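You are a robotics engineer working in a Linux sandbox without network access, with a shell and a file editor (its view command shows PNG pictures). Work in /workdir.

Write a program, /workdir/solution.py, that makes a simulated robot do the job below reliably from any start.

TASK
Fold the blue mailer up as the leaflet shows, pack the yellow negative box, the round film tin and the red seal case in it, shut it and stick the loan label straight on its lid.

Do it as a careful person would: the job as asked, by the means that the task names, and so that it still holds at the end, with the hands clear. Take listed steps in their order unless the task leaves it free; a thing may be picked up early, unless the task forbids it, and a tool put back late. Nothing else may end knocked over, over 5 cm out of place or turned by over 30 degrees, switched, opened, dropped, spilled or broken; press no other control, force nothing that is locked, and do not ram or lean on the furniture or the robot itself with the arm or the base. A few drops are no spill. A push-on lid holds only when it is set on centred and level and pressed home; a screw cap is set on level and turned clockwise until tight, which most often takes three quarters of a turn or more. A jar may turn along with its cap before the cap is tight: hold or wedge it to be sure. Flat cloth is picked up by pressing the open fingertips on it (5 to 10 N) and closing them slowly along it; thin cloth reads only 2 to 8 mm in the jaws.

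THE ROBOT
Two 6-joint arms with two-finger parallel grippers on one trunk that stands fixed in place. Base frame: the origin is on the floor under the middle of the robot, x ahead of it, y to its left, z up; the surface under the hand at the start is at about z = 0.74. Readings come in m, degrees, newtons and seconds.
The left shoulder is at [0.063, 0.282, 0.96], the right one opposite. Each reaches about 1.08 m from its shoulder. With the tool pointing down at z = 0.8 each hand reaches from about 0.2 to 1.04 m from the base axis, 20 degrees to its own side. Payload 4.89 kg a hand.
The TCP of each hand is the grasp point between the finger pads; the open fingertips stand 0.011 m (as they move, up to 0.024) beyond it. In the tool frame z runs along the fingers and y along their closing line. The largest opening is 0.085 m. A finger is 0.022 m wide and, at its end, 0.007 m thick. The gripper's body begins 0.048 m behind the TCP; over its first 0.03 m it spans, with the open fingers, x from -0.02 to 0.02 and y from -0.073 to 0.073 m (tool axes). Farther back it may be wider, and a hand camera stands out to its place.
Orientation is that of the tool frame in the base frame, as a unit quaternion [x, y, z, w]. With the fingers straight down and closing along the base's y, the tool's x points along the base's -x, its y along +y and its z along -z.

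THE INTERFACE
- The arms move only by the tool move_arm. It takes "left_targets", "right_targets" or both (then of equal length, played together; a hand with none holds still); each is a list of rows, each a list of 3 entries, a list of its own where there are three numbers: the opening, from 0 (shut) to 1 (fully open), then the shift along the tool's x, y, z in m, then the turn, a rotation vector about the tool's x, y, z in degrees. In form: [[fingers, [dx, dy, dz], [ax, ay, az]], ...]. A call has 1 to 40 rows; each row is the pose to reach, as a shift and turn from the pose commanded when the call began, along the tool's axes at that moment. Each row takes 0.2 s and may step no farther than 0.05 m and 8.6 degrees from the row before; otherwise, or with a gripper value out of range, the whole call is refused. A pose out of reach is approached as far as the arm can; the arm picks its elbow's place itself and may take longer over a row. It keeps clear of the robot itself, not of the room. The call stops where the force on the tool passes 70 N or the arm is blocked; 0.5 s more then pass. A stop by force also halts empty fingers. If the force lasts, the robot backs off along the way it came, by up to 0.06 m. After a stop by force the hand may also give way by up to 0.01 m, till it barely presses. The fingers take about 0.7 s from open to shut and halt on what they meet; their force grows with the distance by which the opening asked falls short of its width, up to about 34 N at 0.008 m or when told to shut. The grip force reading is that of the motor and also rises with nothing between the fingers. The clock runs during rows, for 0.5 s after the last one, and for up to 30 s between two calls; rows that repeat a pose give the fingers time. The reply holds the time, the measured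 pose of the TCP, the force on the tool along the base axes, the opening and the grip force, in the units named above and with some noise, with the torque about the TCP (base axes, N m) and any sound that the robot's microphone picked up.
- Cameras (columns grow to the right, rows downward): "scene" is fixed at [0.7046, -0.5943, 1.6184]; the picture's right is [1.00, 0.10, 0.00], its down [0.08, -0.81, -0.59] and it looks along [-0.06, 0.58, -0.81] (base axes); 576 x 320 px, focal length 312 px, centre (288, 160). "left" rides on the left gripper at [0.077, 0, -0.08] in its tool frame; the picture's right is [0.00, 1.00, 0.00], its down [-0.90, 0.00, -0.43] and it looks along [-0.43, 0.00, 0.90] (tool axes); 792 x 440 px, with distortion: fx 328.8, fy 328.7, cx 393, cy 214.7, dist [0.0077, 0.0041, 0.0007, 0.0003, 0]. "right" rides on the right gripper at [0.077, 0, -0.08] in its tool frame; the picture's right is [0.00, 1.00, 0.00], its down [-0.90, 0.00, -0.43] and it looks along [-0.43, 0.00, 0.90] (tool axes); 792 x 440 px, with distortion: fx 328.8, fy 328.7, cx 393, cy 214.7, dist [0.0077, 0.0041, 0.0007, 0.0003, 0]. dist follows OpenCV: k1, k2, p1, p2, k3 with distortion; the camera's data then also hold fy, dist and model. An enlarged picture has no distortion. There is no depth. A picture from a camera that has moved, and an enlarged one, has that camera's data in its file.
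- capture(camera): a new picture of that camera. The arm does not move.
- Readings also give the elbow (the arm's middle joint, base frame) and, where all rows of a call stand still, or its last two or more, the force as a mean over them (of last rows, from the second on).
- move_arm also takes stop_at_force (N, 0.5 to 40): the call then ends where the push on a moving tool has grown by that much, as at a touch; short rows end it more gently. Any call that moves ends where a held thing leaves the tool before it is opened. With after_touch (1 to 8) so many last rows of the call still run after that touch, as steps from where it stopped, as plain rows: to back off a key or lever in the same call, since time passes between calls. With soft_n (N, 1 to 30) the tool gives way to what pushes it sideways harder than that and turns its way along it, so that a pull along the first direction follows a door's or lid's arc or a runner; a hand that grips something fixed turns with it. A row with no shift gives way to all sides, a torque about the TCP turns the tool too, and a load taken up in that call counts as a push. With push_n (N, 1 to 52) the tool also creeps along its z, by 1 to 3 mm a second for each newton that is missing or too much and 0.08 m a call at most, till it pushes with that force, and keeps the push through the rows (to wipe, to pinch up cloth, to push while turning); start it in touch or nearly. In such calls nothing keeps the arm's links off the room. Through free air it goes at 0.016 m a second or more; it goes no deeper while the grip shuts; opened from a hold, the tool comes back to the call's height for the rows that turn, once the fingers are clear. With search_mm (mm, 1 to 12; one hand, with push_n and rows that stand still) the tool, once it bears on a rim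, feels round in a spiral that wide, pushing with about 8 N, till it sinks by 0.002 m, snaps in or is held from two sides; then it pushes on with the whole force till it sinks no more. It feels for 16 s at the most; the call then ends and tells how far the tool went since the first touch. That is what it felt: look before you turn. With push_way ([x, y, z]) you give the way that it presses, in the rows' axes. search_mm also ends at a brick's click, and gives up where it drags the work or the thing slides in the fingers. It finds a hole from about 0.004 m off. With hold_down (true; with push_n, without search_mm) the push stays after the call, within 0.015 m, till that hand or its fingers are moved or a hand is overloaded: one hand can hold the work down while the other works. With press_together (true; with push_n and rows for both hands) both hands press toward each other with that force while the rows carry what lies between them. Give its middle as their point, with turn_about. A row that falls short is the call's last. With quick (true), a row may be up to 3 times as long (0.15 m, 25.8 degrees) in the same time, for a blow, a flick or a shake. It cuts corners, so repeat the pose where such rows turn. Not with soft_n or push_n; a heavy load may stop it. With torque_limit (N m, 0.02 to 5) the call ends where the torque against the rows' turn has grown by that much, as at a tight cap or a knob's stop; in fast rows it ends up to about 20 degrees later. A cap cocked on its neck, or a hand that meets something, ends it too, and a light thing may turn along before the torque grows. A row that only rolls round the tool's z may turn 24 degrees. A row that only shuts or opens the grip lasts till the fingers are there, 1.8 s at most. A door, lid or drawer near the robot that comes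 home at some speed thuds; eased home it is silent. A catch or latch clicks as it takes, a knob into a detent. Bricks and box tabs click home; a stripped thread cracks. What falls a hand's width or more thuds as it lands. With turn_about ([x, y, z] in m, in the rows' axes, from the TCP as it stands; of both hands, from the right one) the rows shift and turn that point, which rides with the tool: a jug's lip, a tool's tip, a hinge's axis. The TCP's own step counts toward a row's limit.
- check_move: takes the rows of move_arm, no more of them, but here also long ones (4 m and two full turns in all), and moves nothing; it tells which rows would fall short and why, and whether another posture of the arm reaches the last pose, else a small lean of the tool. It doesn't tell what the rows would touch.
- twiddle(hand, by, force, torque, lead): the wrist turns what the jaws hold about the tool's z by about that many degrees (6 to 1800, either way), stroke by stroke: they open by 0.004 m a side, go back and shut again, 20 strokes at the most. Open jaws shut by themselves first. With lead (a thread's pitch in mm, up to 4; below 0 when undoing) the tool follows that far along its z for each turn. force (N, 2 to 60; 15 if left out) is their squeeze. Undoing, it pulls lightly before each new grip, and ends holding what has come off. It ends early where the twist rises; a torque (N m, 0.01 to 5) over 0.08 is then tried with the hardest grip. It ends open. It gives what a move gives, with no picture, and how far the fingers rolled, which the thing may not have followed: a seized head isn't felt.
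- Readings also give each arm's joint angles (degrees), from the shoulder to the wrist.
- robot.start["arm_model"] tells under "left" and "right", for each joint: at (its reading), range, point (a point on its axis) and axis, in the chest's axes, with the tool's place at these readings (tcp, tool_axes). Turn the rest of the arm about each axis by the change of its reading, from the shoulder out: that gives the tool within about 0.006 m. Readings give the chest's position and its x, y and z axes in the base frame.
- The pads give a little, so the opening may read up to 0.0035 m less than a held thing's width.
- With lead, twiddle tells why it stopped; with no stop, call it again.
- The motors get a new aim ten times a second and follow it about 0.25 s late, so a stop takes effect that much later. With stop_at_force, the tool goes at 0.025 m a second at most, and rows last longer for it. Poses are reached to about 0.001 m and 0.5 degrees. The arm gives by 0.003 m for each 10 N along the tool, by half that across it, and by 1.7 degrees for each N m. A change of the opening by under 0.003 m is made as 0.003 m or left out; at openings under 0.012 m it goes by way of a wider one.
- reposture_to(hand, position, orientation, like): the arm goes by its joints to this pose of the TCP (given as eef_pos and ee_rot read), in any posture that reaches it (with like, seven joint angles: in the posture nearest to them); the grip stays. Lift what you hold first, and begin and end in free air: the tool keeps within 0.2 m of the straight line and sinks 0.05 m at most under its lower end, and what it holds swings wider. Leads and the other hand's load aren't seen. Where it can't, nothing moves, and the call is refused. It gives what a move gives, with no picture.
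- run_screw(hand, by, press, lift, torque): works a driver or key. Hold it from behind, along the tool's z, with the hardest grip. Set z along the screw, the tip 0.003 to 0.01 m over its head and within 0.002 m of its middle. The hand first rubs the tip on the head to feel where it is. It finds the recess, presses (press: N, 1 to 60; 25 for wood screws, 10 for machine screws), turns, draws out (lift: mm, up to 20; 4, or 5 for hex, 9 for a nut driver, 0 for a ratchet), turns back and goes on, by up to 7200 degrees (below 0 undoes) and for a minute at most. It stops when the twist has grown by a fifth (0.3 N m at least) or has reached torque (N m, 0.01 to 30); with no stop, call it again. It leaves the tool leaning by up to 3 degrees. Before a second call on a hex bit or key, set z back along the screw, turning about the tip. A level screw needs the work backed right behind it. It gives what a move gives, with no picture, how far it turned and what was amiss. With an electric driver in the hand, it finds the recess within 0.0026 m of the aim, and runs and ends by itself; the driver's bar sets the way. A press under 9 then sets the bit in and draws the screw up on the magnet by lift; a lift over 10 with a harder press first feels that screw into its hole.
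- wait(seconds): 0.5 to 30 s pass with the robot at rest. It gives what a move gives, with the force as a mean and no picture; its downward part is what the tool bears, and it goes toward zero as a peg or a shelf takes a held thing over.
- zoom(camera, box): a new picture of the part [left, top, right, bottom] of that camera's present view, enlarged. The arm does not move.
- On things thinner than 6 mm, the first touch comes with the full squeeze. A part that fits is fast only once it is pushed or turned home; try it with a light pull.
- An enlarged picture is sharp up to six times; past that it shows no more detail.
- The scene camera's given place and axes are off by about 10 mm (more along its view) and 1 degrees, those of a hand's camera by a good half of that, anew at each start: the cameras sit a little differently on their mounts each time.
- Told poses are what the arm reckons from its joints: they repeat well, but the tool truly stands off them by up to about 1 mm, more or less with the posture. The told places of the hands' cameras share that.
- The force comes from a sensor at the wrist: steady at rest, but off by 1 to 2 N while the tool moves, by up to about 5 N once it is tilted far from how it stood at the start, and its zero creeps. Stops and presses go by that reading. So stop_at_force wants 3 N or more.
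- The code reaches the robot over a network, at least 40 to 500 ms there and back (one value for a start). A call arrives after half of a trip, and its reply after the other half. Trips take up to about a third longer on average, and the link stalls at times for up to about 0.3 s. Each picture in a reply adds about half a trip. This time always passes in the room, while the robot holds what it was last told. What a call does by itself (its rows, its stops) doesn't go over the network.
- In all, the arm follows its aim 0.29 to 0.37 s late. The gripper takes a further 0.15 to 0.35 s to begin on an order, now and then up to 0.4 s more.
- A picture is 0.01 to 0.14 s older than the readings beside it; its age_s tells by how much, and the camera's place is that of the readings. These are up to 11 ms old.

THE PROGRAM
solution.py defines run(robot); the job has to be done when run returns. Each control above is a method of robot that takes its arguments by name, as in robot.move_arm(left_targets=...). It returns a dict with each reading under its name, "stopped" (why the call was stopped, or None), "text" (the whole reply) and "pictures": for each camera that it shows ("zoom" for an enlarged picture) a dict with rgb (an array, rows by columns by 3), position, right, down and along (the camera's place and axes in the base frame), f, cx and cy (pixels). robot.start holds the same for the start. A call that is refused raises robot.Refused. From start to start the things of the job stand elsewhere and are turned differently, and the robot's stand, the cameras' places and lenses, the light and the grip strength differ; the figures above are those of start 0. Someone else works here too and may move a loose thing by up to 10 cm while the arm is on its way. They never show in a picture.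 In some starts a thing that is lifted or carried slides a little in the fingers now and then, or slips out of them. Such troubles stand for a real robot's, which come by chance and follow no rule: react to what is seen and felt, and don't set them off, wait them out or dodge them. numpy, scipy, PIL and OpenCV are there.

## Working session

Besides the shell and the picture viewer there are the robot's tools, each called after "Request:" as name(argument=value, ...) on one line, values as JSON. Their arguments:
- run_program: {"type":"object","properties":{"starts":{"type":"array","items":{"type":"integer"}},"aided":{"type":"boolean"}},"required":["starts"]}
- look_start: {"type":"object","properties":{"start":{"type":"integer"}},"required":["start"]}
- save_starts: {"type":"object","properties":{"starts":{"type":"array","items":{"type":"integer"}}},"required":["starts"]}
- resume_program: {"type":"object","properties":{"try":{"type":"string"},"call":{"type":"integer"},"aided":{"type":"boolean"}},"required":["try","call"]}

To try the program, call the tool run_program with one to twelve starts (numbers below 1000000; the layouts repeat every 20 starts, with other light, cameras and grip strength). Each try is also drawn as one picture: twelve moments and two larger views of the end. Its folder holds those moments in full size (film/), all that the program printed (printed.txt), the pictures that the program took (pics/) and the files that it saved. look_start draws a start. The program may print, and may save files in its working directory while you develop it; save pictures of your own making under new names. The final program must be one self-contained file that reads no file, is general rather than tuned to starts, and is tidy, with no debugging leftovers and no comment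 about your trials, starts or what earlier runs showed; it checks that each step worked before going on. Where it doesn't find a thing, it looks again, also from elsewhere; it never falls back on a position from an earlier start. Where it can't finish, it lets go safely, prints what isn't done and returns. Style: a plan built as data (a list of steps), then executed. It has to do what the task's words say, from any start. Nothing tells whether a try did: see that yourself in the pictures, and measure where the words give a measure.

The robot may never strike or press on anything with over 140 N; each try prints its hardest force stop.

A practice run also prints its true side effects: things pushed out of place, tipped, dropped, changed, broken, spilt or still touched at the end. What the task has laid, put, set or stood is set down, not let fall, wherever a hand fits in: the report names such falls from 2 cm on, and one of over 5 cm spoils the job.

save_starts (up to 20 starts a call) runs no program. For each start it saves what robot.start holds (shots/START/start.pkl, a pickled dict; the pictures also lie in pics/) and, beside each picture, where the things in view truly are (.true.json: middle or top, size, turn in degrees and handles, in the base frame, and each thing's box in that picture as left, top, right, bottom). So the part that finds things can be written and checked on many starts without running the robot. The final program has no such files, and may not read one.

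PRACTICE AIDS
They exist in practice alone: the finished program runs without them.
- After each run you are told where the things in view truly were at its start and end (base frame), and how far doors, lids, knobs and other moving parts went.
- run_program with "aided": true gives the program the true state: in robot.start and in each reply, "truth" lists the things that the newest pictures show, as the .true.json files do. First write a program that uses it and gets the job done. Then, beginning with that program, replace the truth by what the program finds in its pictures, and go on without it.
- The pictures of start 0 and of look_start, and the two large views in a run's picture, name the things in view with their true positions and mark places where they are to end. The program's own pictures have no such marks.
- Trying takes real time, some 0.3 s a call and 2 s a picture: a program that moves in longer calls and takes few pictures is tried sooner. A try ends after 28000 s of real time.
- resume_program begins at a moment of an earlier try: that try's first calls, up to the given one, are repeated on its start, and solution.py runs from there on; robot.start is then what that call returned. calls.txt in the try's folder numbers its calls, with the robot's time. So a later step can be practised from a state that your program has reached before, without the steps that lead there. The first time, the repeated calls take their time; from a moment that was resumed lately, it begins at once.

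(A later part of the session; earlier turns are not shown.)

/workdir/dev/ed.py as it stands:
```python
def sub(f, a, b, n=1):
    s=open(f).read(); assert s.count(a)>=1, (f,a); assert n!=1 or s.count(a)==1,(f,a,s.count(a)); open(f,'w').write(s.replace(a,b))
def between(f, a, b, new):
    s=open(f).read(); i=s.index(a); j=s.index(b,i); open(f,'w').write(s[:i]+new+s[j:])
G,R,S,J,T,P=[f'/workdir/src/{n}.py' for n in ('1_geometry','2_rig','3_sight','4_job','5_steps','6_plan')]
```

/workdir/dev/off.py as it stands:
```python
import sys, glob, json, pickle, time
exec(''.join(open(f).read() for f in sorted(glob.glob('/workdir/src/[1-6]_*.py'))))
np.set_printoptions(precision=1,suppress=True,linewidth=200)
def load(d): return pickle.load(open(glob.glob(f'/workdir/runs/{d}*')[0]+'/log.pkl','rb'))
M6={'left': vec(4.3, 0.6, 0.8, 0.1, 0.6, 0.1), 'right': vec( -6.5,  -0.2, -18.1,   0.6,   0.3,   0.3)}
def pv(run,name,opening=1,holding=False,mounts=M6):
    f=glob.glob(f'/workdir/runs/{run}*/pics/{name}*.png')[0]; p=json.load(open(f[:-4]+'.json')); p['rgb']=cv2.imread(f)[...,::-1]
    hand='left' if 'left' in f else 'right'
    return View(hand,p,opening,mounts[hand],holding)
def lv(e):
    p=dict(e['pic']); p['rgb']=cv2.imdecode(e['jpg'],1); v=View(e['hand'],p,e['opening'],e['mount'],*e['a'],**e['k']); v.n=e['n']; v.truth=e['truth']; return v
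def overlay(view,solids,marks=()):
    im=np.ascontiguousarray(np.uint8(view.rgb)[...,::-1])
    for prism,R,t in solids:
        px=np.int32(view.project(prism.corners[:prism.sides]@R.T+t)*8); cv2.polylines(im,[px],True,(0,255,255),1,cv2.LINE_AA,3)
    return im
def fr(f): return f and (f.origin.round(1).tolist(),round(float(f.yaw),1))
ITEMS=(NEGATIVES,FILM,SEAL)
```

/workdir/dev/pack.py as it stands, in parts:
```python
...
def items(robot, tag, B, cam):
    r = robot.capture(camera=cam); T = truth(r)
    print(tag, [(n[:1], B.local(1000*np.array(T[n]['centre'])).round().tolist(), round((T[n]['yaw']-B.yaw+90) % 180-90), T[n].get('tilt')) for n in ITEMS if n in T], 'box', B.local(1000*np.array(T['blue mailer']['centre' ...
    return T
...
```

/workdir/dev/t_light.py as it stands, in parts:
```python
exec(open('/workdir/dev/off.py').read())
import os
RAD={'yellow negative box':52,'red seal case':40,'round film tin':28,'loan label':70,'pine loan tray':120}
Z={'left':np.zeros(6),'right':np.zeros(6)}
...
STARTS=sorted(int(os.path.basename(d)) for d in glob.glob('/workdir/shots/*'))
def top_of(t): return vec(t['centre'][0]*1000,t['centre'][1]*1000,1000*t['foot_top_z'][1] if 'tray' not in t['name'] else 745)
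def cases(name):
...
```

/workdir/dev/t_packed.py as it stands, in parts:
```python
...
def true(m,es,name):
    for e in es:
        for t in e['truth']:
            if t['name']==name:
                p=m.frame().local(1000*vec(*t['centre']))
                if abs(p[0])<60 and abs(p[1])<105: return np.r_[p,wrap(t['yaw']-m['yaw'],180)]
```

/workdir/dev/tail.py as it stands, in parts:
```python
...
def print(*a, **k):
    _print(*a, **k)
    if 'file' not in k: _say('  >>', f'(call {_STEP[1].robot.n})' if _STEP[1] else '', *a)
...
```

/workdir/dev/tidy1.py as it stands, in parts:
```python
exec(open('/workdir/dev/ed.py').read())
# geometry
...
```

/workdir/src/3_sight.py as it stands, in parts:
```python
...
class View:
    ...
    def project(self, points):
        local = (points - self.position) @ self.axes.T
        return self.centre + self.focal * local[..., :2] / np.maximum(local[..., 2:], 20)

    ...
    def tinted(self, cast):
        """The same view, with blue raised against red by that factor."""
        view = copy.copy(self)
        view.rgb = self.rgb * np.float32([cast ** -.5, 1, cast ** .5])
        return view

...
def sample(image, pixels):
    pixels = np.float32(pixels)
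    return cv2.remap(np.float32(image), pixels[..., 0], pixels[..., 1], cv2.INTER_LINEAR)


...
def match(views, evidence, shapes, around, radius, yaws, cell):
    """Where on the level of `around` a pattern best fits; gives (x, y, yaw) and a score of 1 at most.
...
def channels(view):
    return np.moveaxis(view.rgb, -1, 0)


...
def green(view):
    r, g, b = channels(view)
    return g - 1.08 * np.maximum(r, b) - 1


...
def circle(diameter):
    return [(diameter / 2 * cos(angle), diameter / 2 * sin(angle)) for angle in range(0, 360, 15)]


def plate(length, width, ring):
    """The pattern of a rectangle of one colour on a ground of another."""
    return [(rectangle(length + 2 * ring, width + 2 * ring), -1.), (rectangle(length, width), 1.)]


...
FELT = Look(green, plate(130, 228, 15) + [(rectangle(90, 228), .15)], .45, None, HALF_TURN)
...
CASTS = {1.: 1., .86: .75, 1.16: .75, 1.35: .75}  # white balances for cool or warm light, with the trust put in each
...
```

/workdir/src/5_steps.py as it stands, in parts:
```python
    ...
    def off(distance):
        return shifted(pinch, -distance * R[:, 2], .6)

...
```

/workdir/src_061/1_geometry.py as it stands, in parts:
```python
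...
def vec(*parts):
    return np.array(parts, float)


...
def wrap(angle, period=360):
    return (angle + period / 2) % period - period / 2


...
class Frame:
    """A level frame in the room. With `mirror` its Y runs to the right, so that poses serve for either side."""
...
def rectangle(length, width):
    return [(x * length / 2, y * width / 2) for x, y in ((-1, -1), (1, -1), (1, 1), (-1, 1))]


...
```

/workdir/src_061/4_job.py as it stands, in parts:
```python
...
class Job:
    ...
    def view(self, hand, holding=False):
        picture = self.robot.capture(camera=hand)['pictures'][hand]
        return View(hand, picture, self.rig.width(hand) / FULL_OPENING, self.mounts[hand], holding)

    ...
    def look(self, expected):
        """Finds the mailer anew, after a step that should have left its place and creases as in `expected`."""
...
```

```bash
cd /workdir; cut -c1-260 runs/072_start1070/log.txt; sed -n 1,214p src/5_steps.py
```

```text
[0] call 0 t=0 find the mailer, the tray and the label
  track [16, 17] fit 0.90 0.3s x=622 y=6 yaw=-6
[1] call 17 t=24 fold the back wall up
  track [44, 45] fit 0.89 1.1s x=621 y=4 yaw=-8 back=88 lid=-19 flap=25 Lback ear=-32 Rback ear=-32
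[2] call 45 t=118 fold the front wall up
  track [66, 67] fit 0.96 1.0s x=622 y=4 yaw=-6 front=92 Lfront ear=-35 Rfront ear=-33
[3] call 67 t=184 fold the right ears in
  track [77, 78] fit 0.94 0.7s x=613 y=80 yaw=-1 back=83
  track [94, 95] fit 0.93 1.1s x=613 y=81 yaw=-1 front=81 Rfront ear=92 Rback ear=88
[4] call 95 t=262 fold the left ears in
  track [111, 112] fit 0.93 1.0s x=614 y=81 yaw=-1 back=76 Lfront ear=92 Lback ear=89
[5] call 112 t=319 stand the front and back walls upright
  track [130, 131] fit 0.91 1.1s x=615 y=81 yaw=-1 front=86 back=89 lid=-0
[6] call 131 t=375 roll the left wall in
    call 152  [] {'left': [-4, 1, 44]} [3.2]
    call 153  [] {'left': [-4, 1, 56]} [3.2]
    call 157  [] {'left': [-4, 1, 42]} [6.0]
    call 158  [] {'left': [-5, 1, 53]} [6.4]
    call 159  [] {'left': [-5, 1, 60]} [6.4]
    call 163  [] {'left': [-4, 0, 42]} [3.7]
    call 164  [] {'left': [-5, 2, 53]} [3.7]
    call 165  [] {'left': [-5, 3, 60]} [3.7]
  track [170, 171] fit 0.89 1.5s x=617 y=79 yaw=-1 Ltop=-6 Linner=5
    call 184 stopped in row 10 (left hand): the force on the tool passed its limit at 70 N (the readings are from after the stop); the commanded pose is now the measured one [] {'left': [-1, 2, 4]} [2.8]
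  >> (call 184) Hitch in "roll the left wall in": stopped in row 10 (left hand): the force on the tool passed its limit at 70 N (the readings are from after the stop); the commanded pose is now the measured one
  track [188, 189] fit 0.93 1.5s x=617 y=78 yaw=-1 back=87 Ltop=21 Linner=-21
    call 210  [] {'left': [-4, 2, 46]} [2.8]
    call 211  [] {'left': [-5, 2, 58]} [2.8]
    call 212  [] {'left': [-6, 2, 65]} [2.8]
    call 216  [] {'left': [-5, 1, 45]} [3.2]
    call 217  [] {'left': [-6, 2, 57]} [3.2]
    call 218  [] {'left': [-6, 2, 64]} [3.2]
    call 222  [] {'left': [-9, 1, 46]} [3.2]
    call 223  [] {'left': [-9, 2, 57]} [2.8]
    call 224  [] {'left': [-10, 3, 64]} [2.8]
  track [229, 230] fit 0.95 1.4s x=618 y=77 yaw=-0 Ltop=26 Linner=-28
    call 251  [] {'left': [-7, 1, 43]} [2.8]
    call 252  [] {'left': [-8, 2, 55]} [2.8]
    call 253  [] {'left': [-8, 0, 60]} [2.8]
    call 257  [] {'left': [-6, 2, 45]} [4.4]
    call 258  [] {'left': [-7, 0, 56]} [4.4]
    call 259  [] {'left': [-7, 0, 63]} [4.4]
    call 263  [] {'left': [-6, 2, 45]} [3.2]
    call 264  [] {'left': [-7, 3, 56]} [3.2]
    call 265  [] {'left': [-7, 0, 63]} [3.2]
  track [270, 271] fit 0.89 1.4s x=621 y=77 yaw=0 front=92 back=91 Ltop=12 Linner=-14
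    call 292  [] {'left': [-3, 1, 39]} [2.8]
    call 293  [] {'left': [-5, 1, 51]} [2.8]
    call 294  [] {'left': [-5, 2, 57]} [2.8]
    call 298  [] {'left': [-2, 1, 40]} [4.4]
    call 299  [] {'left': [-4, 2, 52]} [4.4]
    call 300  [] {'left': [-5, 2, 60]} [4.4]
    call 304  [] {'left': [-3, -2, 39]} [2.8]
    call 305  [] {'left': [-5, -1, 50]} [2.8]
    call 306  [] {'left': [-5, -1, 58]} [2.8]
  track [311, 312] fit 0.90 1.4s x=622 y=76 yaw=1 Ltop=21 Linner=-21
  >> (call 312) Not done: roll the left wall in; roll the right wall in; pack the yellow negative box; slide the yellow negative box to its end; pack the round film tin; slide the round film tin to its end; pack the red seal case; fold the right wing in; fold 
end call 312 t=823 cpu=20
# ------------------------------------------------------------------------------------------------ folding the walls

BESIDE = tip_at((-40, -210, 160), DOWN)
GENTLE = 35
SQUARE = {'front': 86, 'back': 86}
EAR_IN = 72
UPRIGHT = 84


def pry(work, pose, out, edge, highest, level=None):
    """Lifts a flat panel's edge by the friction of one pad, and so far that it stays up a little.

    `pose` has that pad on the table at the edge, and `out` points away from the edge. `edge(angle, preload)` is the
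    edge's way. The table's height is felt beside the edge, or on the panel at the pose `level`.
    """
    near = shifted(pose, 8 * out)
    probe = level or near
    work.glide([shifted(probe, 40 * UP), shifted(probe, 6 * UP)], step=25)
    pose = shifted(pose, (work.feel(-12 * UP).p[2] - probe.p[2] + .5 - .25 * work.job.tries) * UP)
    hop = [shifted(level, 15 * UP), shifted(near, 15 * UP), shifted(near, 6 * UP)] if level else shifted(near, 3 * UP)
    work.go(hop, step=25)
    free = work.rig.force(work.hand)
    lift = [shifted(pose, edge(angle, 8 + .7 * work.job.tries)) for angle in (0, 0, 0, 2, 4, *range(6, highest + 1, 3))]
    work.go([shifted(pose, 8 * out)] * 2 + lift, step=3, settle=1)
    caught = np.linalg.norm(work.rig.force(work.hand) - free) > 2.5
    work.glide([shifted(pose, edge(highest) + 16 * out), shifted(pose, edge(highest)[2] * UP + 8 * out)], step=15)
    if not caught:
        raise Hitch('the edge has slipped off the finger')


def nearer_side(job):
    return 'L' if job.mailer.frame()(vec(300, 0, 0))[1] > 20 else 'R'


def raise_lid(work):
    """Stands the flap up, pinches it and swings the lid and the back wall up by it."""
    y, out, R = -40, vec(1, 0, 0), lean(0, 4, 270)
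    bends = {name: work.bend(name) for name in ('back', 'lid', 'flap')}

    def edge(angle, preload=0):
        return spot('flap', (300 - 1.33 * preload, y, 0), {'flap': angle})[0] - vec(300, y, 0)

    def pinching(back, g=0., lid=0):
        R = lean(180, max(0, back - 60) * .55, 270)
        return tip_at(spot('lid', (244, y, BOARD / 2), {'back': back, 'lid': lid})[0] - 26 * R[:, 2], R, g)
    if sum(bends.values()) < 40:
        pose = pad_at((300, y, 0), R, 1., out)
        if bends['flap'] < 10:
            pry(work, pose, out, edge, 39)
        else:
            work.glide(shifted(pose, 8 * out + 90 * UP))
        work.glide(shifted(pose, 8 * out + 3 * UP), step=15)
        work.go([shifted(pose, edge(angle) - vec(3 * (angle < 70), 0, 10 + .4 * max(0, angle - 45)))
                 for angle in (12, 18, 24, 30, 37, 45, 55, 65, 75, 82, 90)], step=6)
        work.go([shifted(pinching(0, g), (BOARD / 2 - FULL_OPENING / 2 * g) * out) for g in (.8, .6, .4, .2)], step=5)
        start = 0
    else:
        start, around = bends['back'], pinching(bends['back'], 1., bends['lid'])
        work.glide([shifted(around, 80 * UP), around], step=20)
    work.go(pinching(start), step=5, settle=4)
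    if work.rig.width(work.hand) < 1.5:
        raise Hitch('the flap is not between the fingers')
    work.go([pinching(back) for back in (10, 20, 35, 50, 65, 80, 95, 105, 115) if back > start],
            step=12, settle=1, carrying=True)
    work.go([pinching(back) for back in (100, 85, 70, 55)], step=20)
    work.go(pinching(55, .7), settle=3)
    work.glide([shifted(pinching(55, .7), 50 * UP), tip_at((215, y, 230), lean(0, 0, 225))])


def fold_back(job):
    """Card springs back, so the wall is pressed far past upright."""
    work = Work(job, nearer_side(job))
    work.hold(against((-40, 0, BOARD), lean(140, 39, 90)))
    if work.bend('back') < 35:
        raise_lid(work)
    else:
        work.glide([tip_at((130, -240, 270), DOWN), tip_at((240, -200, 250), DOWN)])
    work.glide([tip_at((240, -50, 230), DOWN), tip_at((235, -50, 150), DOWN)])
    work.go([pushing('back', 61.5 + r, -55, lean(0, by), {'back': angle}) for angle, r, by in (
        (55, 185, 5), (75, 175, 15), (90, 160, 25), (97, 120, 30), (102, 80, 30), (105, 52, 30), (115, 50, 30),
        (130, 48, 30), (140, 48, 25), (150, 50, 25), (160, 52, 25), (168, 52, 25))], step=10, settle=1, limit=GENTLE)
    work.dwell(7 + 4 * job.tries)
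    work.go([pushing('back', 110, -40, lean(0, 30), {'back': angle}) for angle in (140, 120, 100)]
            + [tip_at((130, -100, 80), lean(0, 15))], step=12)
    work.glide([tip_at((150, -230, 130), DOWN), tip_at((20, -240, 200), DOWN)])
    work.release()


def fold_front(job):
    work = Work(job)
    y, out, R = -68, vec(-1, 0, 0), lean(180, 4, 270)

    def edge(angle, preload=0):
        return spot('front', (-124.3 + 1.2 * preload, y, 0), {'front': angle})[0] - vec(-124.3, y, 0)

    def pressing(angle, y=-75, by=25):
        return pushing('front', -113, y, lean(215, by, 200), {'front': angle})
    work.hold(against((27, -10, BOARD), lean(108, 30, 165)))
    work.go(BESIDE)
    if work.bend('front') < 20:
        work.go(tip_at((-70, -110, 130), R, 1.))
        pry(work, pad_at((-124.3, y, 0), R, 1., out), out, edge, 63, pad_at((-68, -94, BOARD), R, 1., out))
    under = against((-124.3, y, 0), DOWN, out)
    work.glide([shifted(work.frame.local(work.rig.aim[work.hand]), vec(-10, 0, 30)),
                shifted(under, 10 * out + 100 * UP), shifted(under, 10 * out + 6 * UP)], step=25)
    work.go([shifted(under, edge(angle) - 4 * out - 10 * UP) for angle in (18, 24, 30, 37, 45, 55, 65)], step=6)
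    work.go([pressing(80, y, 10), pressing(100, y, 20)] + [pressing(angle) for angle in (120, 135, 148, 158, 167)],
            step=8, settle=1, limit=GENTLE)
    work.dwell(5 + 4 * job.tries)
    work.go([pressing(angle) for angle in (150, 130, 110, 90, 70)], step=12)
    work.glide([tip_at((-110, -120, 100), DOWN), BESIDE])
    work.release()


def fold_ears(side, job):
    work = Work(job, side)

    def front_ear(angle):
        return pushing('Rfront ear', -80, -150, DOWN, {**SQUARE, 'Rfront ear': angle})
    work.hold(ON_FLOOR)
    work.go(BESIDE)
    if work.bend('front ear') < EAR_IN:
        work.glide([shifted(front_ear(-50), 70 * UP), front_ear(-50)], step=25)
        work.go([front_ear(angle) for angle in (-15, 15, 45, 70, 90, 110, 130, 145, 160, 175)],
                step=10, settle=1, limit=GENTLE)
        work.dwell(3 * job.tries)
        work.go([front_ear(angle) for angle in (150, 120, 90, 60)] + [shifted(front_ear(60), 70 * UP)], step=15)
    if work.bend('back ear') < EAR_IN:
        under_wing = lean(282, 44)
        sweep = [pushing('Rback ear', 86, -150, lean(*tilt), {**SQUARE, 'Rback ear': angle}) for angle, *tilt in (
            (0, 282, 44), (25, 282, 44), (50, 255, 35, 190), (70, 225, 26, 205), (90, 215, 24, 200),
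            (110, 208, 25, 195), (130, 200, 26, 190), (145, 195, 28, 190), (160, 195, 30, 190), (175, 195, 30, 190))]
        work.glide([tip_at(point, under_wing) for point in ((40, -200, 130), (120, -166, 110), (120, -163, 75))],
                   step=25)
        work.go([tip_at((120, -150, 26), under_wing)] + sweep, step=10, settle=1, limit=GENTLE)
        work.dwell(3 * job.tries)
        work.go([sweep[7], sweep[5], sweep[3], shifted(sweep[3], vec(-20, -40, 70))], step=15)
    work.glide(BESIDE)
    work.release()


def square_walls(job):
    """The side walls only fit between front and back walls that stand upright; folding the ears tips these out.

    They are pushed in till their ears meet the floor, which straightens the lid too, and then eased back from inside.
    """
    work = Work(job, nearer_side(job))
    slanted = lean(180, 25)

    def front(angle):
        return pushing('front', -115, -50, DOWN, {'front': angle})

    def back(angle, r, by):
        return pushing('back', 61.5 + r, -55, lean(0, by), {'back': angle})

    def inside(name, x, R):
        points = (spot(name, (x, -45, BOARD), {name: angle}) for angle in (108, 96, 87.5, 87.5, 87.5, 108))
        return [against(point, R, -normal) for point, normal in points]
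    work.hold(ON_FLOOR)
    work.go(BESIDE)
    if work.bend('front') < UPRIGHT + 1:
        work.glide([shifted(front(60), 70 * UP), front(60)], step=30)
        work.go([front(85), front(96 + 2 * job.tries)], step=6, settle=1, limit=12)
        work.go([front(60), shifted(front(60), 70 * UP), BESIDE], step=20)
    if work.bend('back') < UPRIGHT + 1 or work.bend('lid') < -6:
        work.glide([tip_at((40, -245, 220), DOWN), tip_at((230, -220, 220), DOWN), tip_at((235, -55, 200), DOWN),
                    back(50, 185, 5)])
        work.go([back(60, 175, 10), back(72, 160, 20), back(82, 140, 25), back(88, 120, 25),
                 back(97 + 2 * job.tries, 110, 25)], step=8, settle=1, limit=14)
        work.glide([back(70, 110, 25), tip_at((170, -240, 150), DOWN), tip_at((20, -245, 180), DOWN), BESIDE], step=30)
    work.glide(tip_at((0, -45, 100), slanted))
    work.go(inside('back', 115, slanted) + inside('front', -115, DOWN), step=12)
    work.glide([tip_at((-35, -45, 110), DOWN), BESIDE])
    work.release()


ROLLING = lean(180, 35)


def stand_side(work):
    """Stands the outer wall up and bends the inner one in; it ends with the open fingers astride them."""
    out, rest = vec(0, -1, 0), vec(0, -240, 0)

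    def edge(inner, preload=0, outer=0):
        return spot('Rinner', rest - preload * out, {'Router': outer, 'Rtop': inner / 2, 'Rinner': inner / 2})[0] - rest

    def rolling(outer, inner, g, x, by):
        point, normal = spot('Rinner', (x, -220, 0), {'Router': outer, 'Rtop': .3 * inner, 'Rinner': .7 * inner})
        return one_against(point, lean(180, by), normal, g, -out)
    work.go(BESIDE._replace(g=1.))
    if work.bend('top') + work.bend('inner') > 90:
        path = [pad_at(spot('Router', (15, -163, -2), {'Router': angle})[0], ROLLING, 1., out)
                for angle in np.linspace(work.bend('outer') - 15, 90, 5)]
        work.glide([shifted(path[0], 70 * UP), path[0]], step=25)
        work.go(path + [rolling(90, 120, .7, 15, 35)], step=8, settle=1, limit=GENTLE)
        return
    if work.bend('outer') + work.bend('top') + work.bend('inner') < 14:
        pry(work, pad_at(rest, lean(270, 4), 1., out), out, edge, 66)
        work.go(shifted(pad_at(rest, lean(270, 4), 1., out), 8 * out + 85 * UP))
    under = tip_at(rest + 10 * out, DOWN)
    work.glide([shifted(under, 3 * out + height * UP) for height in (90, 90, 6)], step=20)
    lifting = [shifted(under, edge(inner, 0, outer) - 20 * UP)
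               for outer, inner in ((0, 26), (0, 30), (2, 42), (6, 52), (12, 55), (20, 55), (30, 55))]
    standing = [rolling(45, 55, 0, 4, 8), rolling(60, 55, 0, 9, 16), rolling(75, 55, .35, 14, 26)]
    work.go(lifting + standing + [rolling(90, inner, .7, 15, 35) for inner in (55, 80, 100, 120)], step=8, settle=1)


def roll_side(side, job):
    """Rolls the inner wall over the ears, pinches it till its tabs are over the floor's slots, and presses them in.

    The pinch is kept light at first, since the fingers' friction takes up a part of the push.
    """
    work, rig = Work(job, side), job.rig
```

View /workdir/runs/072_start1070/film.png

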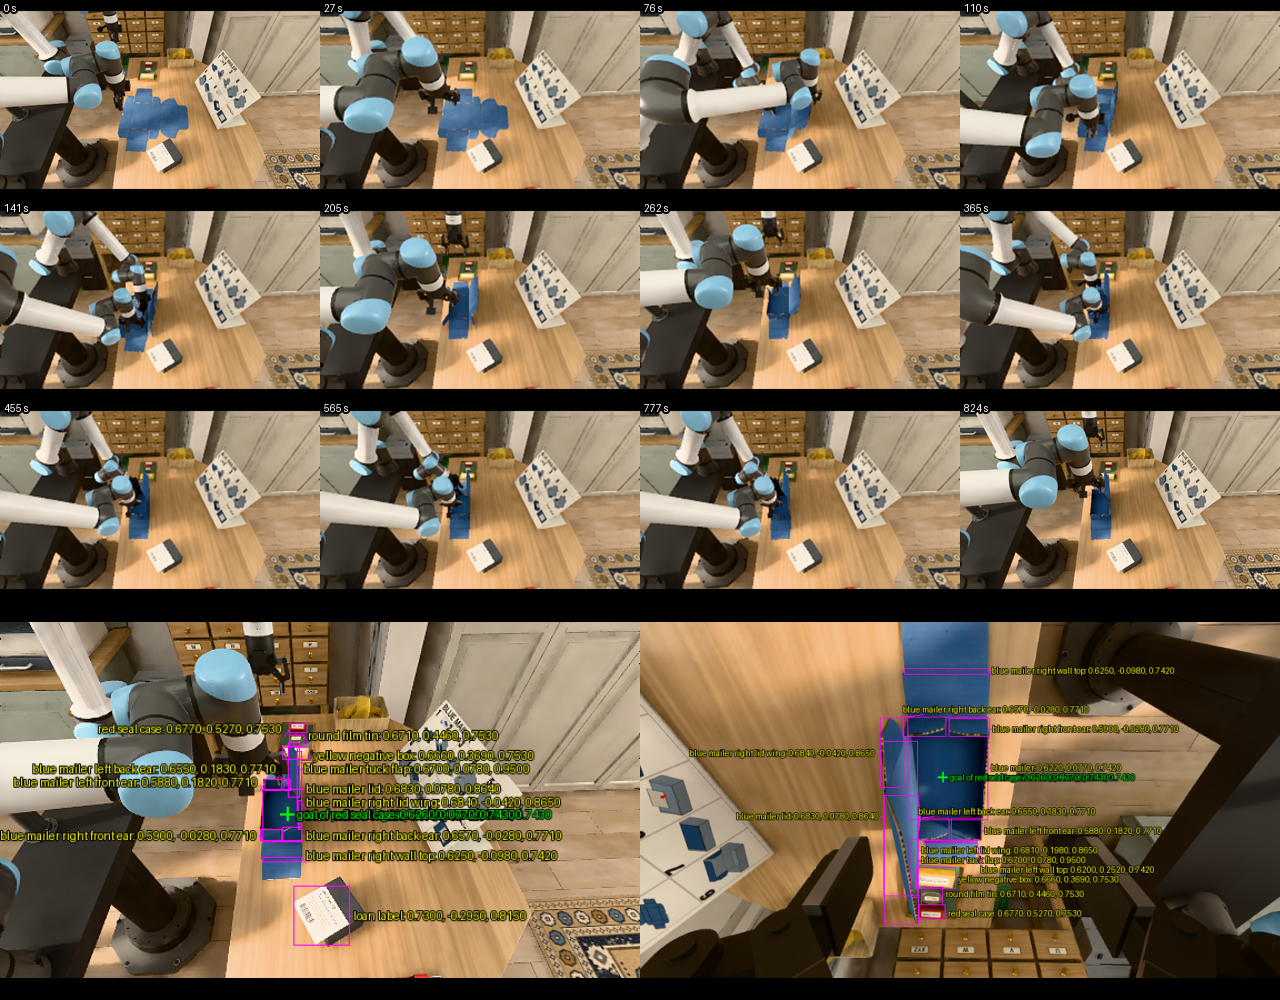

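```bash
cd /workdir; cat > /tmp/f.py <<'EOF'
exec(open('/workdir/dev/off.py').read())
import re,os
for d in sorted(glob.glob('/workdir/runs/072*')):
    L=pickle.load(open(d+'/log.pkl','rb')); e=[e for e in L if e['kind']=='step' and e['k']==1][0]
    s=int(d.split('start')[1]); T={t['name']:t for c in ('scene','left','right') for t in json.load(open(f'/workdir/shots/{s}/pics/000_{c}.true.json'))['things']}
    f=e['state']['frames']; t=T['pine loan tray']; l=T['loan label']
    print(s,'tray',(vec(*f['tray'][:2])-1000*vec(*t['centre'][:2])).round(1),round(wrap(f['tray'][2]-t['yaw'],180),1),'label',(vec(*f['feeder'][:2])-1000*vec(*l['centre'][:2])).round(1),round(wrap(f['feeder'][2]-l['yaw']-90,180),1))
L=load('072_start1070'); ims=[]
for e in L:
    if e['kind']=='view' and e['hand']=='left' and 6<e['n']<15:
        v=lv(e); print(e['n']); ev=np.tanh(green(v)/(.02*v.rgb.sum(-1)+2))
        ims.append(np.hstack([np.uint8(v.rgb)[...,::-1],np.uint8(127+127*ev)[...,None].repeat(3,2)])[:, :])
cv2.imwrite('/tmp/f.png',np.vstack(ims))
EOF
python3 /tmp/f.py
```

```text
1009 tray [0. 1.] 1.0 label [ 0.4 -0.9] 0.6
1010 tray [-1.  3.] 0.0 label [1.1 0.2] 0.8
1015 tray [-2.  0.] 2.0 label [1.7 0.4] 0.2
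1024 tray [-2. -1.] 0.0 label [0.8 0.4] -0.3
1036 tray [-2. -1.] 0.0 label [-0.  -0.3] 0.5
1046 tray [-2. -1.] 0.0 label [ 0.1 -0.5] 0.5
1060 tray [58.  1.] -2.0 label [0.2 0.7] -0.1
1066 tray [-2. -1.] 0.0 label [0.3 0.3] 0.6
1070 tray [ 3. 37.] 0.0 label [-1.  -1.5] 0.1
1095 tray [-2.  0.] 2.0 label [0.6 0.6] 0.2
1099 tray [1. 0.] -2.0 label [ 1.2 -1.2] 0.4
91130 tray [-1.  1.] 0.0 label [-0.  -1.1] 0.3
8
10
```

View /tmp/f.png

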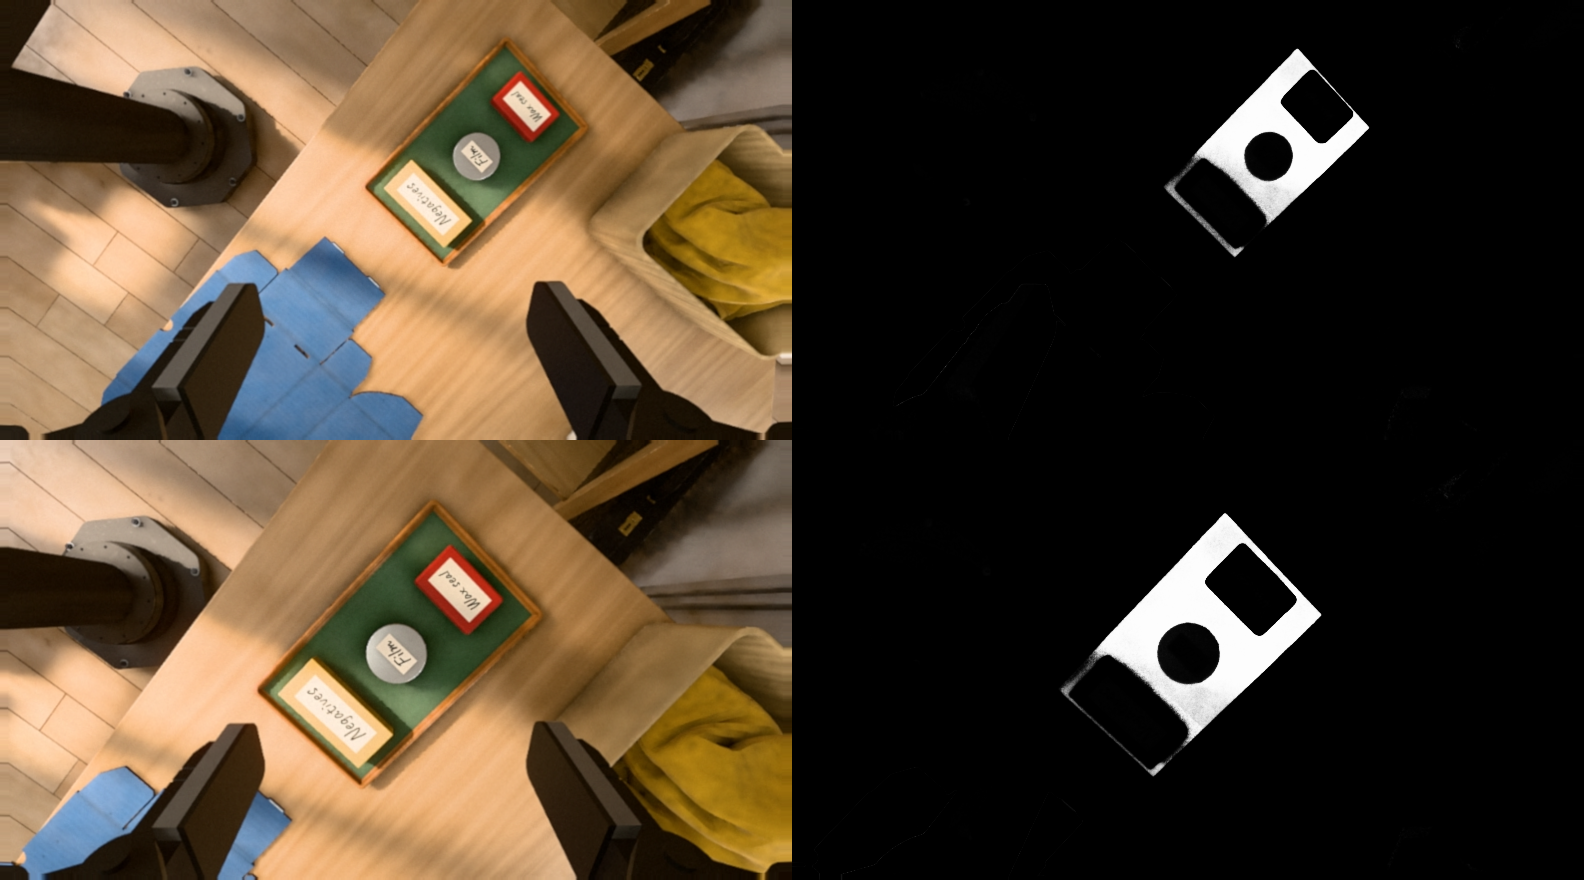

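```bash
cd /workdir; cat > dev/t_tray.py <<'EOF'
exec(open('/workdir/dev/t_light.py').read())
cv2.setNumThreads(1)
import re
def truths(s):
    return {t['name']:t for c in ('scene','left','right') for t in json.load(open(f'/workdir/shots/{s}/pics/000_{c}.true.json'))['things']}
def tray_cases():
    C=[c for c in cases('pine loan tray') if not c[0].startswith('91130:')]
    lay={s%20:s for s in STARTS}
    for d in sorted(glob.glob('/workdir/runs/05[789]*')+glob.glob('/workdir/runs/07*')):
        if not os.path.exists(d+'/log.pkl'): continue
        L=pickle.load(open(d+'/log.pkl','rb')); s=int(d.split('start')[1]); t=truths(lay[s%20])['pine loan tray']
        V=[]
        for e in L:
            if e['kind']=='step' and e['k']>0: break
            if e['kind']=='view' and e['hand']=='left': V.append(e)
        for e in V[2:-1]: C.append((f'{s}:{e["n"]}',lv(e),top_of(t),t))
    return C
def judge(C,look,casts=None,show=8,radius=120):
    casts=casts or CASTS; out=[]
    ev=lambda view: np.tanh(look.colour(view) / (.02 * view.rgb.sum(-1) + 2))
    for tag,v,top,t in C:
        yaws=[y for y in look.yaws if abs(wrap(y-t['yaw'],180))<18]
        res=[(match([v.tinted(c)],ev,look.shapes,top,radius,yaws,2),w) for c,w in casts.items()]
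        (p,s),w=max(res,key=lambda r:r[0][1]*r[1])
        out.append((s*w,np.linalg.norm(p[:2]-top[:2]) if p is not None else 99,abs(wrap(p[2]-t['yaw'],180)) if p is not None else 99))
    out=np.array(out)
    print(' n',len(out),'score',np.percentile(out[:,0],[0,2,10,50]).round(2).tolist(),'err',np.percentile(out[:,1],[50,90,98,100]).round(1).tolist(),'>15:',(out[:,1]>15).sum(),'yaw',out[:,2].max())
    print('  ',[(C[k][0],out[k].round(2).tolist()) for k in np.argsort(-out[:,1])[:show]],flush=True)
    return out
EOF
cat > /tmp/g.py <<'EOF'
exec(open('/workdir/dev/t_tray.py').read())
C=tray_cases(); out=judge(C,FELT,{1.:1.})
order=np.argsort(-out[:,1])[:12]; order=np.r_[order,np.argsort(out[:,0])[:8]]
ims=[]
for k in order:
    tag,v,top,t=C[k]; F=Frame(*top[:2],t['yaw'],top[2]); x,y=np.meshgrid(np.linspace(-95,95,140),np.linspace(-150,150,220))
    im=np.uint8(sample(v.rgb,v.project(F(np.dstack([x,y,0*x])))))[...,::-1].copy(); cv2.putText(im,tag,(2,11),0,.4,(255,0,255),1); ims.append(im)
    def at(x,y): 
        g=np.dstack(np.meshgrid(np.linspace(-2,2,5)+x,np.linspace(-2,2,5)+y,[0])); return np.median(sample(v.rgb,v.project(F(g))).reshape(-1,3),0).round().astype(int).tolist()
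    print(tag,'felt',at(45,-40),at(45,40),at(-50,0),'table',at(90,0),at(0,140),at(0,-140))
cv2.imwrite('/tmp/g.png',np.vstack([np.hstack(ims[:10]),np.hstack(ims[10:])]))
EOF
python3 /tmp/g.py
```

```text
Traceback (most recent call last):
  File "/tmp/g.py", line 2, in <module>
    C=tray_cases(); out=judge(C,FELT,{1.:1.})
  File "<string>", line 11, in tray_cases
KeyError: 'pine loan tray'
```

View /tmp/g.png

```text
The path /tmp/g.png does not exist. Please provide a valid path.
```

```bash
cd /workdir; python3 - <<'EOF'
exec(open('/workdir/dev/ed.py').read())
sub('/workdir/dev/t_tray.py',"lay={s%20:s for s in STARTS}","lay={s%20:s for s in STARTS if 'pine loan tray' in truths(s)}")
EOF
python3 /tmp/g.py
```

```text
 n 130 score [0.56, 0.58, 0.61, 0.67] err [2.8, 48.9, 62.1, 70.0] >15: 18 yaw 3.0
   [('1008l', [0.72, 70.0, 0.0]), ('1057l', [0.67, 64.5, 0.0]), ('1046l', [0.68, 62.13, 0.0]), ('1062l', [0.73, 62.03, 0.0]), ('1071l', [0.57, 58.82, 1.0]), ('345:8', [0.65, 58.82, 1.0]), ('1015l', [0.65, 58.14, 2.0]), ('1073l', [0.64, 58.0, 0.0])]
1008l felt [81, 118, 97] [56, 88, 66] [75, 108, 89] table [207, 172, 135] [209, 175, 141] [0, 0, 0]
1057l felt [67, 99, 79] [43, 71, 50] [54, 82, 63] table [174, 141, 106] [173, 142, 113] [0, 0, 0]
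1046l felt [57, 85, 59] [51, 77, 51] [47, 71, 47] table [156, 118, 79] [169, 132, 99] [0, 0, 0]
1062l felt [71, 100, 70] [63, 88, 58] [65, 91, 63] table [181, 145, 98] [162, 130, 89] [0, 0, 0]
1071l felt [75, 116, 96] [64, 101, 80] [62, 99, 79] table [171, 146, 118] [156, 131, 96] [191, 167, 131]
345:8 felt [53, 79, 48] [46, 75, 45] [112, 146, 109] table [148, 112, 67] [177, 140, 93] [194, 155, 110]
1015l felt [116, 147, 105] [100, 124, 83] [47, 71, 40] table [155, 111, 61] [133, 99, 60] [0, 0, 0]
1073l felt [60, 91, 70] [55, 83, 62] [51, 77, 60] table [154, 128, 94] [151, 128, 98] [0, 0, 0]
340:10 felt [46, 76, 55] [29, 56, 33] [58, 86, 67] table [153, 120, 85] [168, 136, 105] [140, 109, 79]
1060:10 felt [58, 85, 58] [49, 73, 45] [67, 92, 67] table [165, 126, 83] [188, 149, 109] [166, 127, 88]
1055l felt [102, 129, 92] [110, 132, 95] [58, 76, 47] table [99, 106, 102] [152, 114, 77] [0, 0, 0]
1195l felt [51, 86, 60] [47, 80, 55] [50, 82, 57] table [45, 68, 71] [139, 119, 84] [0, 0, 0]
1171l felt [107, 128, 89] [90, 108, 70] [86, 103, 67] table [236, 174, 120] [179, 126, 73] [204, 148, 94]
1055l felt [102, 129, 92] [110, 132, 95] [58, 76, 47] table [99, 106, 102] [152, 114, 77] [0, 0, 0]
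1071l felt [75, 116, 96] [64, 101, 80] [62, 99, 79] table [171, 146, 118] [156, 131, 96] [191, 167, 131]
1124l felt [84, 120, 97] [82, 115, 91] [84, 115, 94] table [208, 172, 131] [223, 193, 165] [198, 164, 125]
1015:8 felt [125, 158, 114] [111, 136, 93] [61, 85, 52] table [97, 95, 106] [139, 101, 56] [143, 110, 74]
1095:8 felt [98, 126, 96] [93, 117, 87] [96, 119, 91] table [99, 109, 111] [223, 162, 114] [233, 179, 136]
620315:8 felt [67, 97, 74] [54, 79, 57] [65, 90, 70] table [83, 77, 79] [164, 128, 92] [168, 140, 112]
1015:10 felt [115, 147, 104] [102, 127, 86] [55, 77, 46] table [90, 85, 95] [123, 90, 53] [128, 98, 63]
```

View /tmp/g.png

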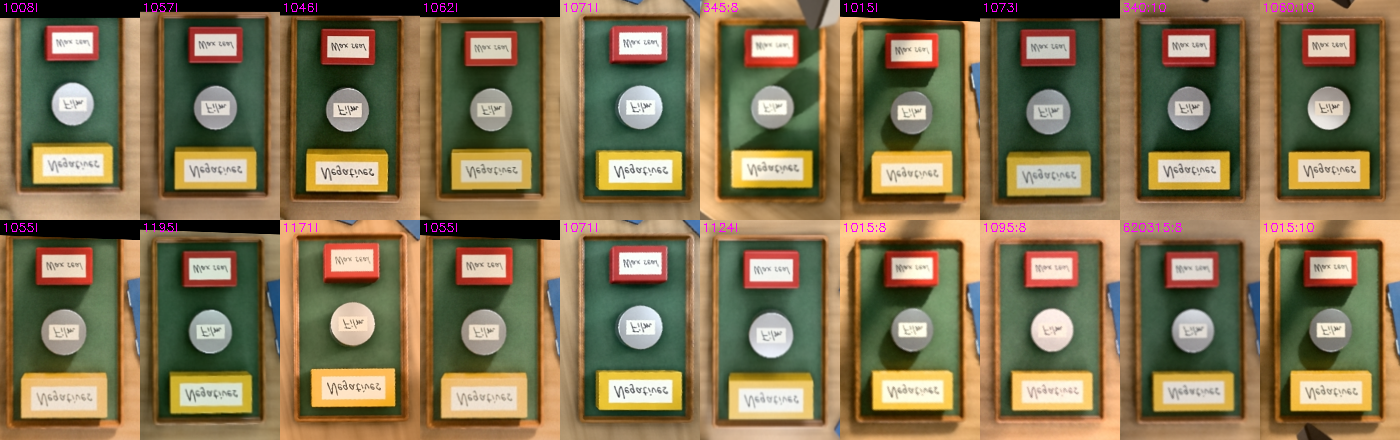

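```bash
cd /workdir; grep -n "def rectangle" -A4 src/1_geometry.py; cat > /tmp/h.py <<'EOF'
exec(open('/workdir/dev/t_tray.py').read())
C=tray_cases()
def holes(w,l=70,h=46): return [(np.add(rectangle(l,h),(0,y)),w) for y in (-81,81)]+[(circle(56),w)]
def gr(k):
    def f(view):
        r,g,b=channels(view); return g-k*np.maximum(r,b)-1
    return f
V={'a':[('old',FELT),('holes-1',FELT._replace(shapes=plate(130,228,15)+holes(-1.))),('holes-.5',FELT._replace(shapes=plate(130,228,15)+holes(-.5)))],
   'b':[('holes-1 k1.04',FELT._replace(colour=gr(1.04),shapes=plate(130,228,15)+holes(-1.))),('holes0',FELT._replace(shapes=plate(130,228,15)+holes(0.))),('holes-.5 k1.04',FELT._replace(colour=gr(1.04),shapes=plate(130,228,15)+holes(-.5)))]}
for name,look in V[sys.argv[1]]:
    print(name); o=judge(C,look,show=5)
    P=np.array([':' in c[0] for c in C]); print('   in runs: err max',o[P,1].max().round(1),'n>15',(o[P,1]>15).sum(),'of',P.sum())
EOF
(OMP_NUM_THREADS=1 python3 /tmp/h.py a > /tmp/y.txt 2>&1 & OMP_NUM_THREADS=1 python3 /tmp/h.py b > /tmp/r.txt 2>&1; wait); cat /tmp/y.txt /tmp/r.txt
```

```text
147:def rectangle(length, width):
148-    return [(x * length / 2, y * width / 2) for x, y in ((-1, -1), (1, -1), (1, 1), (-1, 1))]
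149-
150-
151-# -------------------------------------------------------------------------------------------------------- the mailer
old
 n 130 score [0.56, 0.58, 0.61, 0.67] err [2.8, 48.9, 62.1, 70.0] >15: 18 yaw 3.0
   [('1008l', [0.72, 70.0, 0.0]), ('1057l', [0.67, 64.5, 0.0]), ('1046l', [0.68, 62.13, 0.0]), ('1062l', [0.73, 62.03, 0.0]), ('1071l', [0.57, 58.82, 1.0])]
   in runs: err max 58.8 n>15 6 of 72
holes-1
 n 130 score [0.56, 0.61, 0.67, 0.74] err [2.8, 8.9, 11.3, 12.6] >15: 0 yaw 3.0
   [('1038l', [0.68, 12.65, 2.0]), ('1128l', [0.74, 12.17, 0.0]), ('1057l', [0.72, 11.31, 0.0]), ('1044l', [0.75, 11.31, 0.0]), ('1063l', [0.71, 10.77, 0.0])]
   in runs: err max 4.0 n>15 0 of 72
holes-.5
 n 130 score [0.52, 0.58, 0.64, 0.72] err [2.8, 9.0, 11.9, 14.1] >15: 0 yaw 3.0
   [('1038l', [0.65, 14.14, 2.0]), ('1117l', [0.68, 12.17, 0.0]), ('1128l', [0.72, 12.17, 0.0]), ('1071l', [0.56, 11.66, 1.0]), ('1044l', [0.73, 11.31, 0.0])]
   in runs: err max 4.0 n>15 0 of 72
holes-1 k1.04
 n 130 score [0.56, 0.58, 0.66, 0.72] err [2.8, 8.9, 11.7, 12.6] >15: 0 yaw 3.0
   [('1038l', [0.67, 12.65, 2.0]), ('1117l', [0.67, 12.65, 0.0]), ('1128l', [0.73, 12.17, 0.0]), ('1044l', [0.75, 11.31, 0.0]), ('1057l', [0.7, 11.31, 0.0])]
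   in runs: err max 4.0 n>15 0 of 72
holes0
 n 130 score [0.47, 0.55, 0.61, 0.69] err [2.8, 8.3, 12.4, 14.1] >15: 0 yaw 3.0
   [('1038l', [0.62, 14.14, 2.0]), ('1057l', [0.67, 12.81, 0.0]), ('1128l', [0.68, 12.65, 0.0]), ('1117l', [0.66, 12.17, 0.0]), ('1055l', [0.47, 11.66, 3.0])]
   in runs: err max 4.0 n>15 0 of 72
holes-.5 k1.04
 n 130 score [0.54, 0.59, 0.65, 0.71] err [2.8, 9.0, 12.4, 14.1] >15: 0 yaw 3.0
   [('1038l', [0.65, 14.14, 2.0]), ('1057l', [0.69, 12.81, 0.0]), ('1117l', [0.67, 12.65, 0.0]), ('1128l', [0.71, 12.17, 0.0]), ('1071l', [0.56, 11.66, 1.0])]
   in runs: err max 4.0 n>15 0 of 72
```

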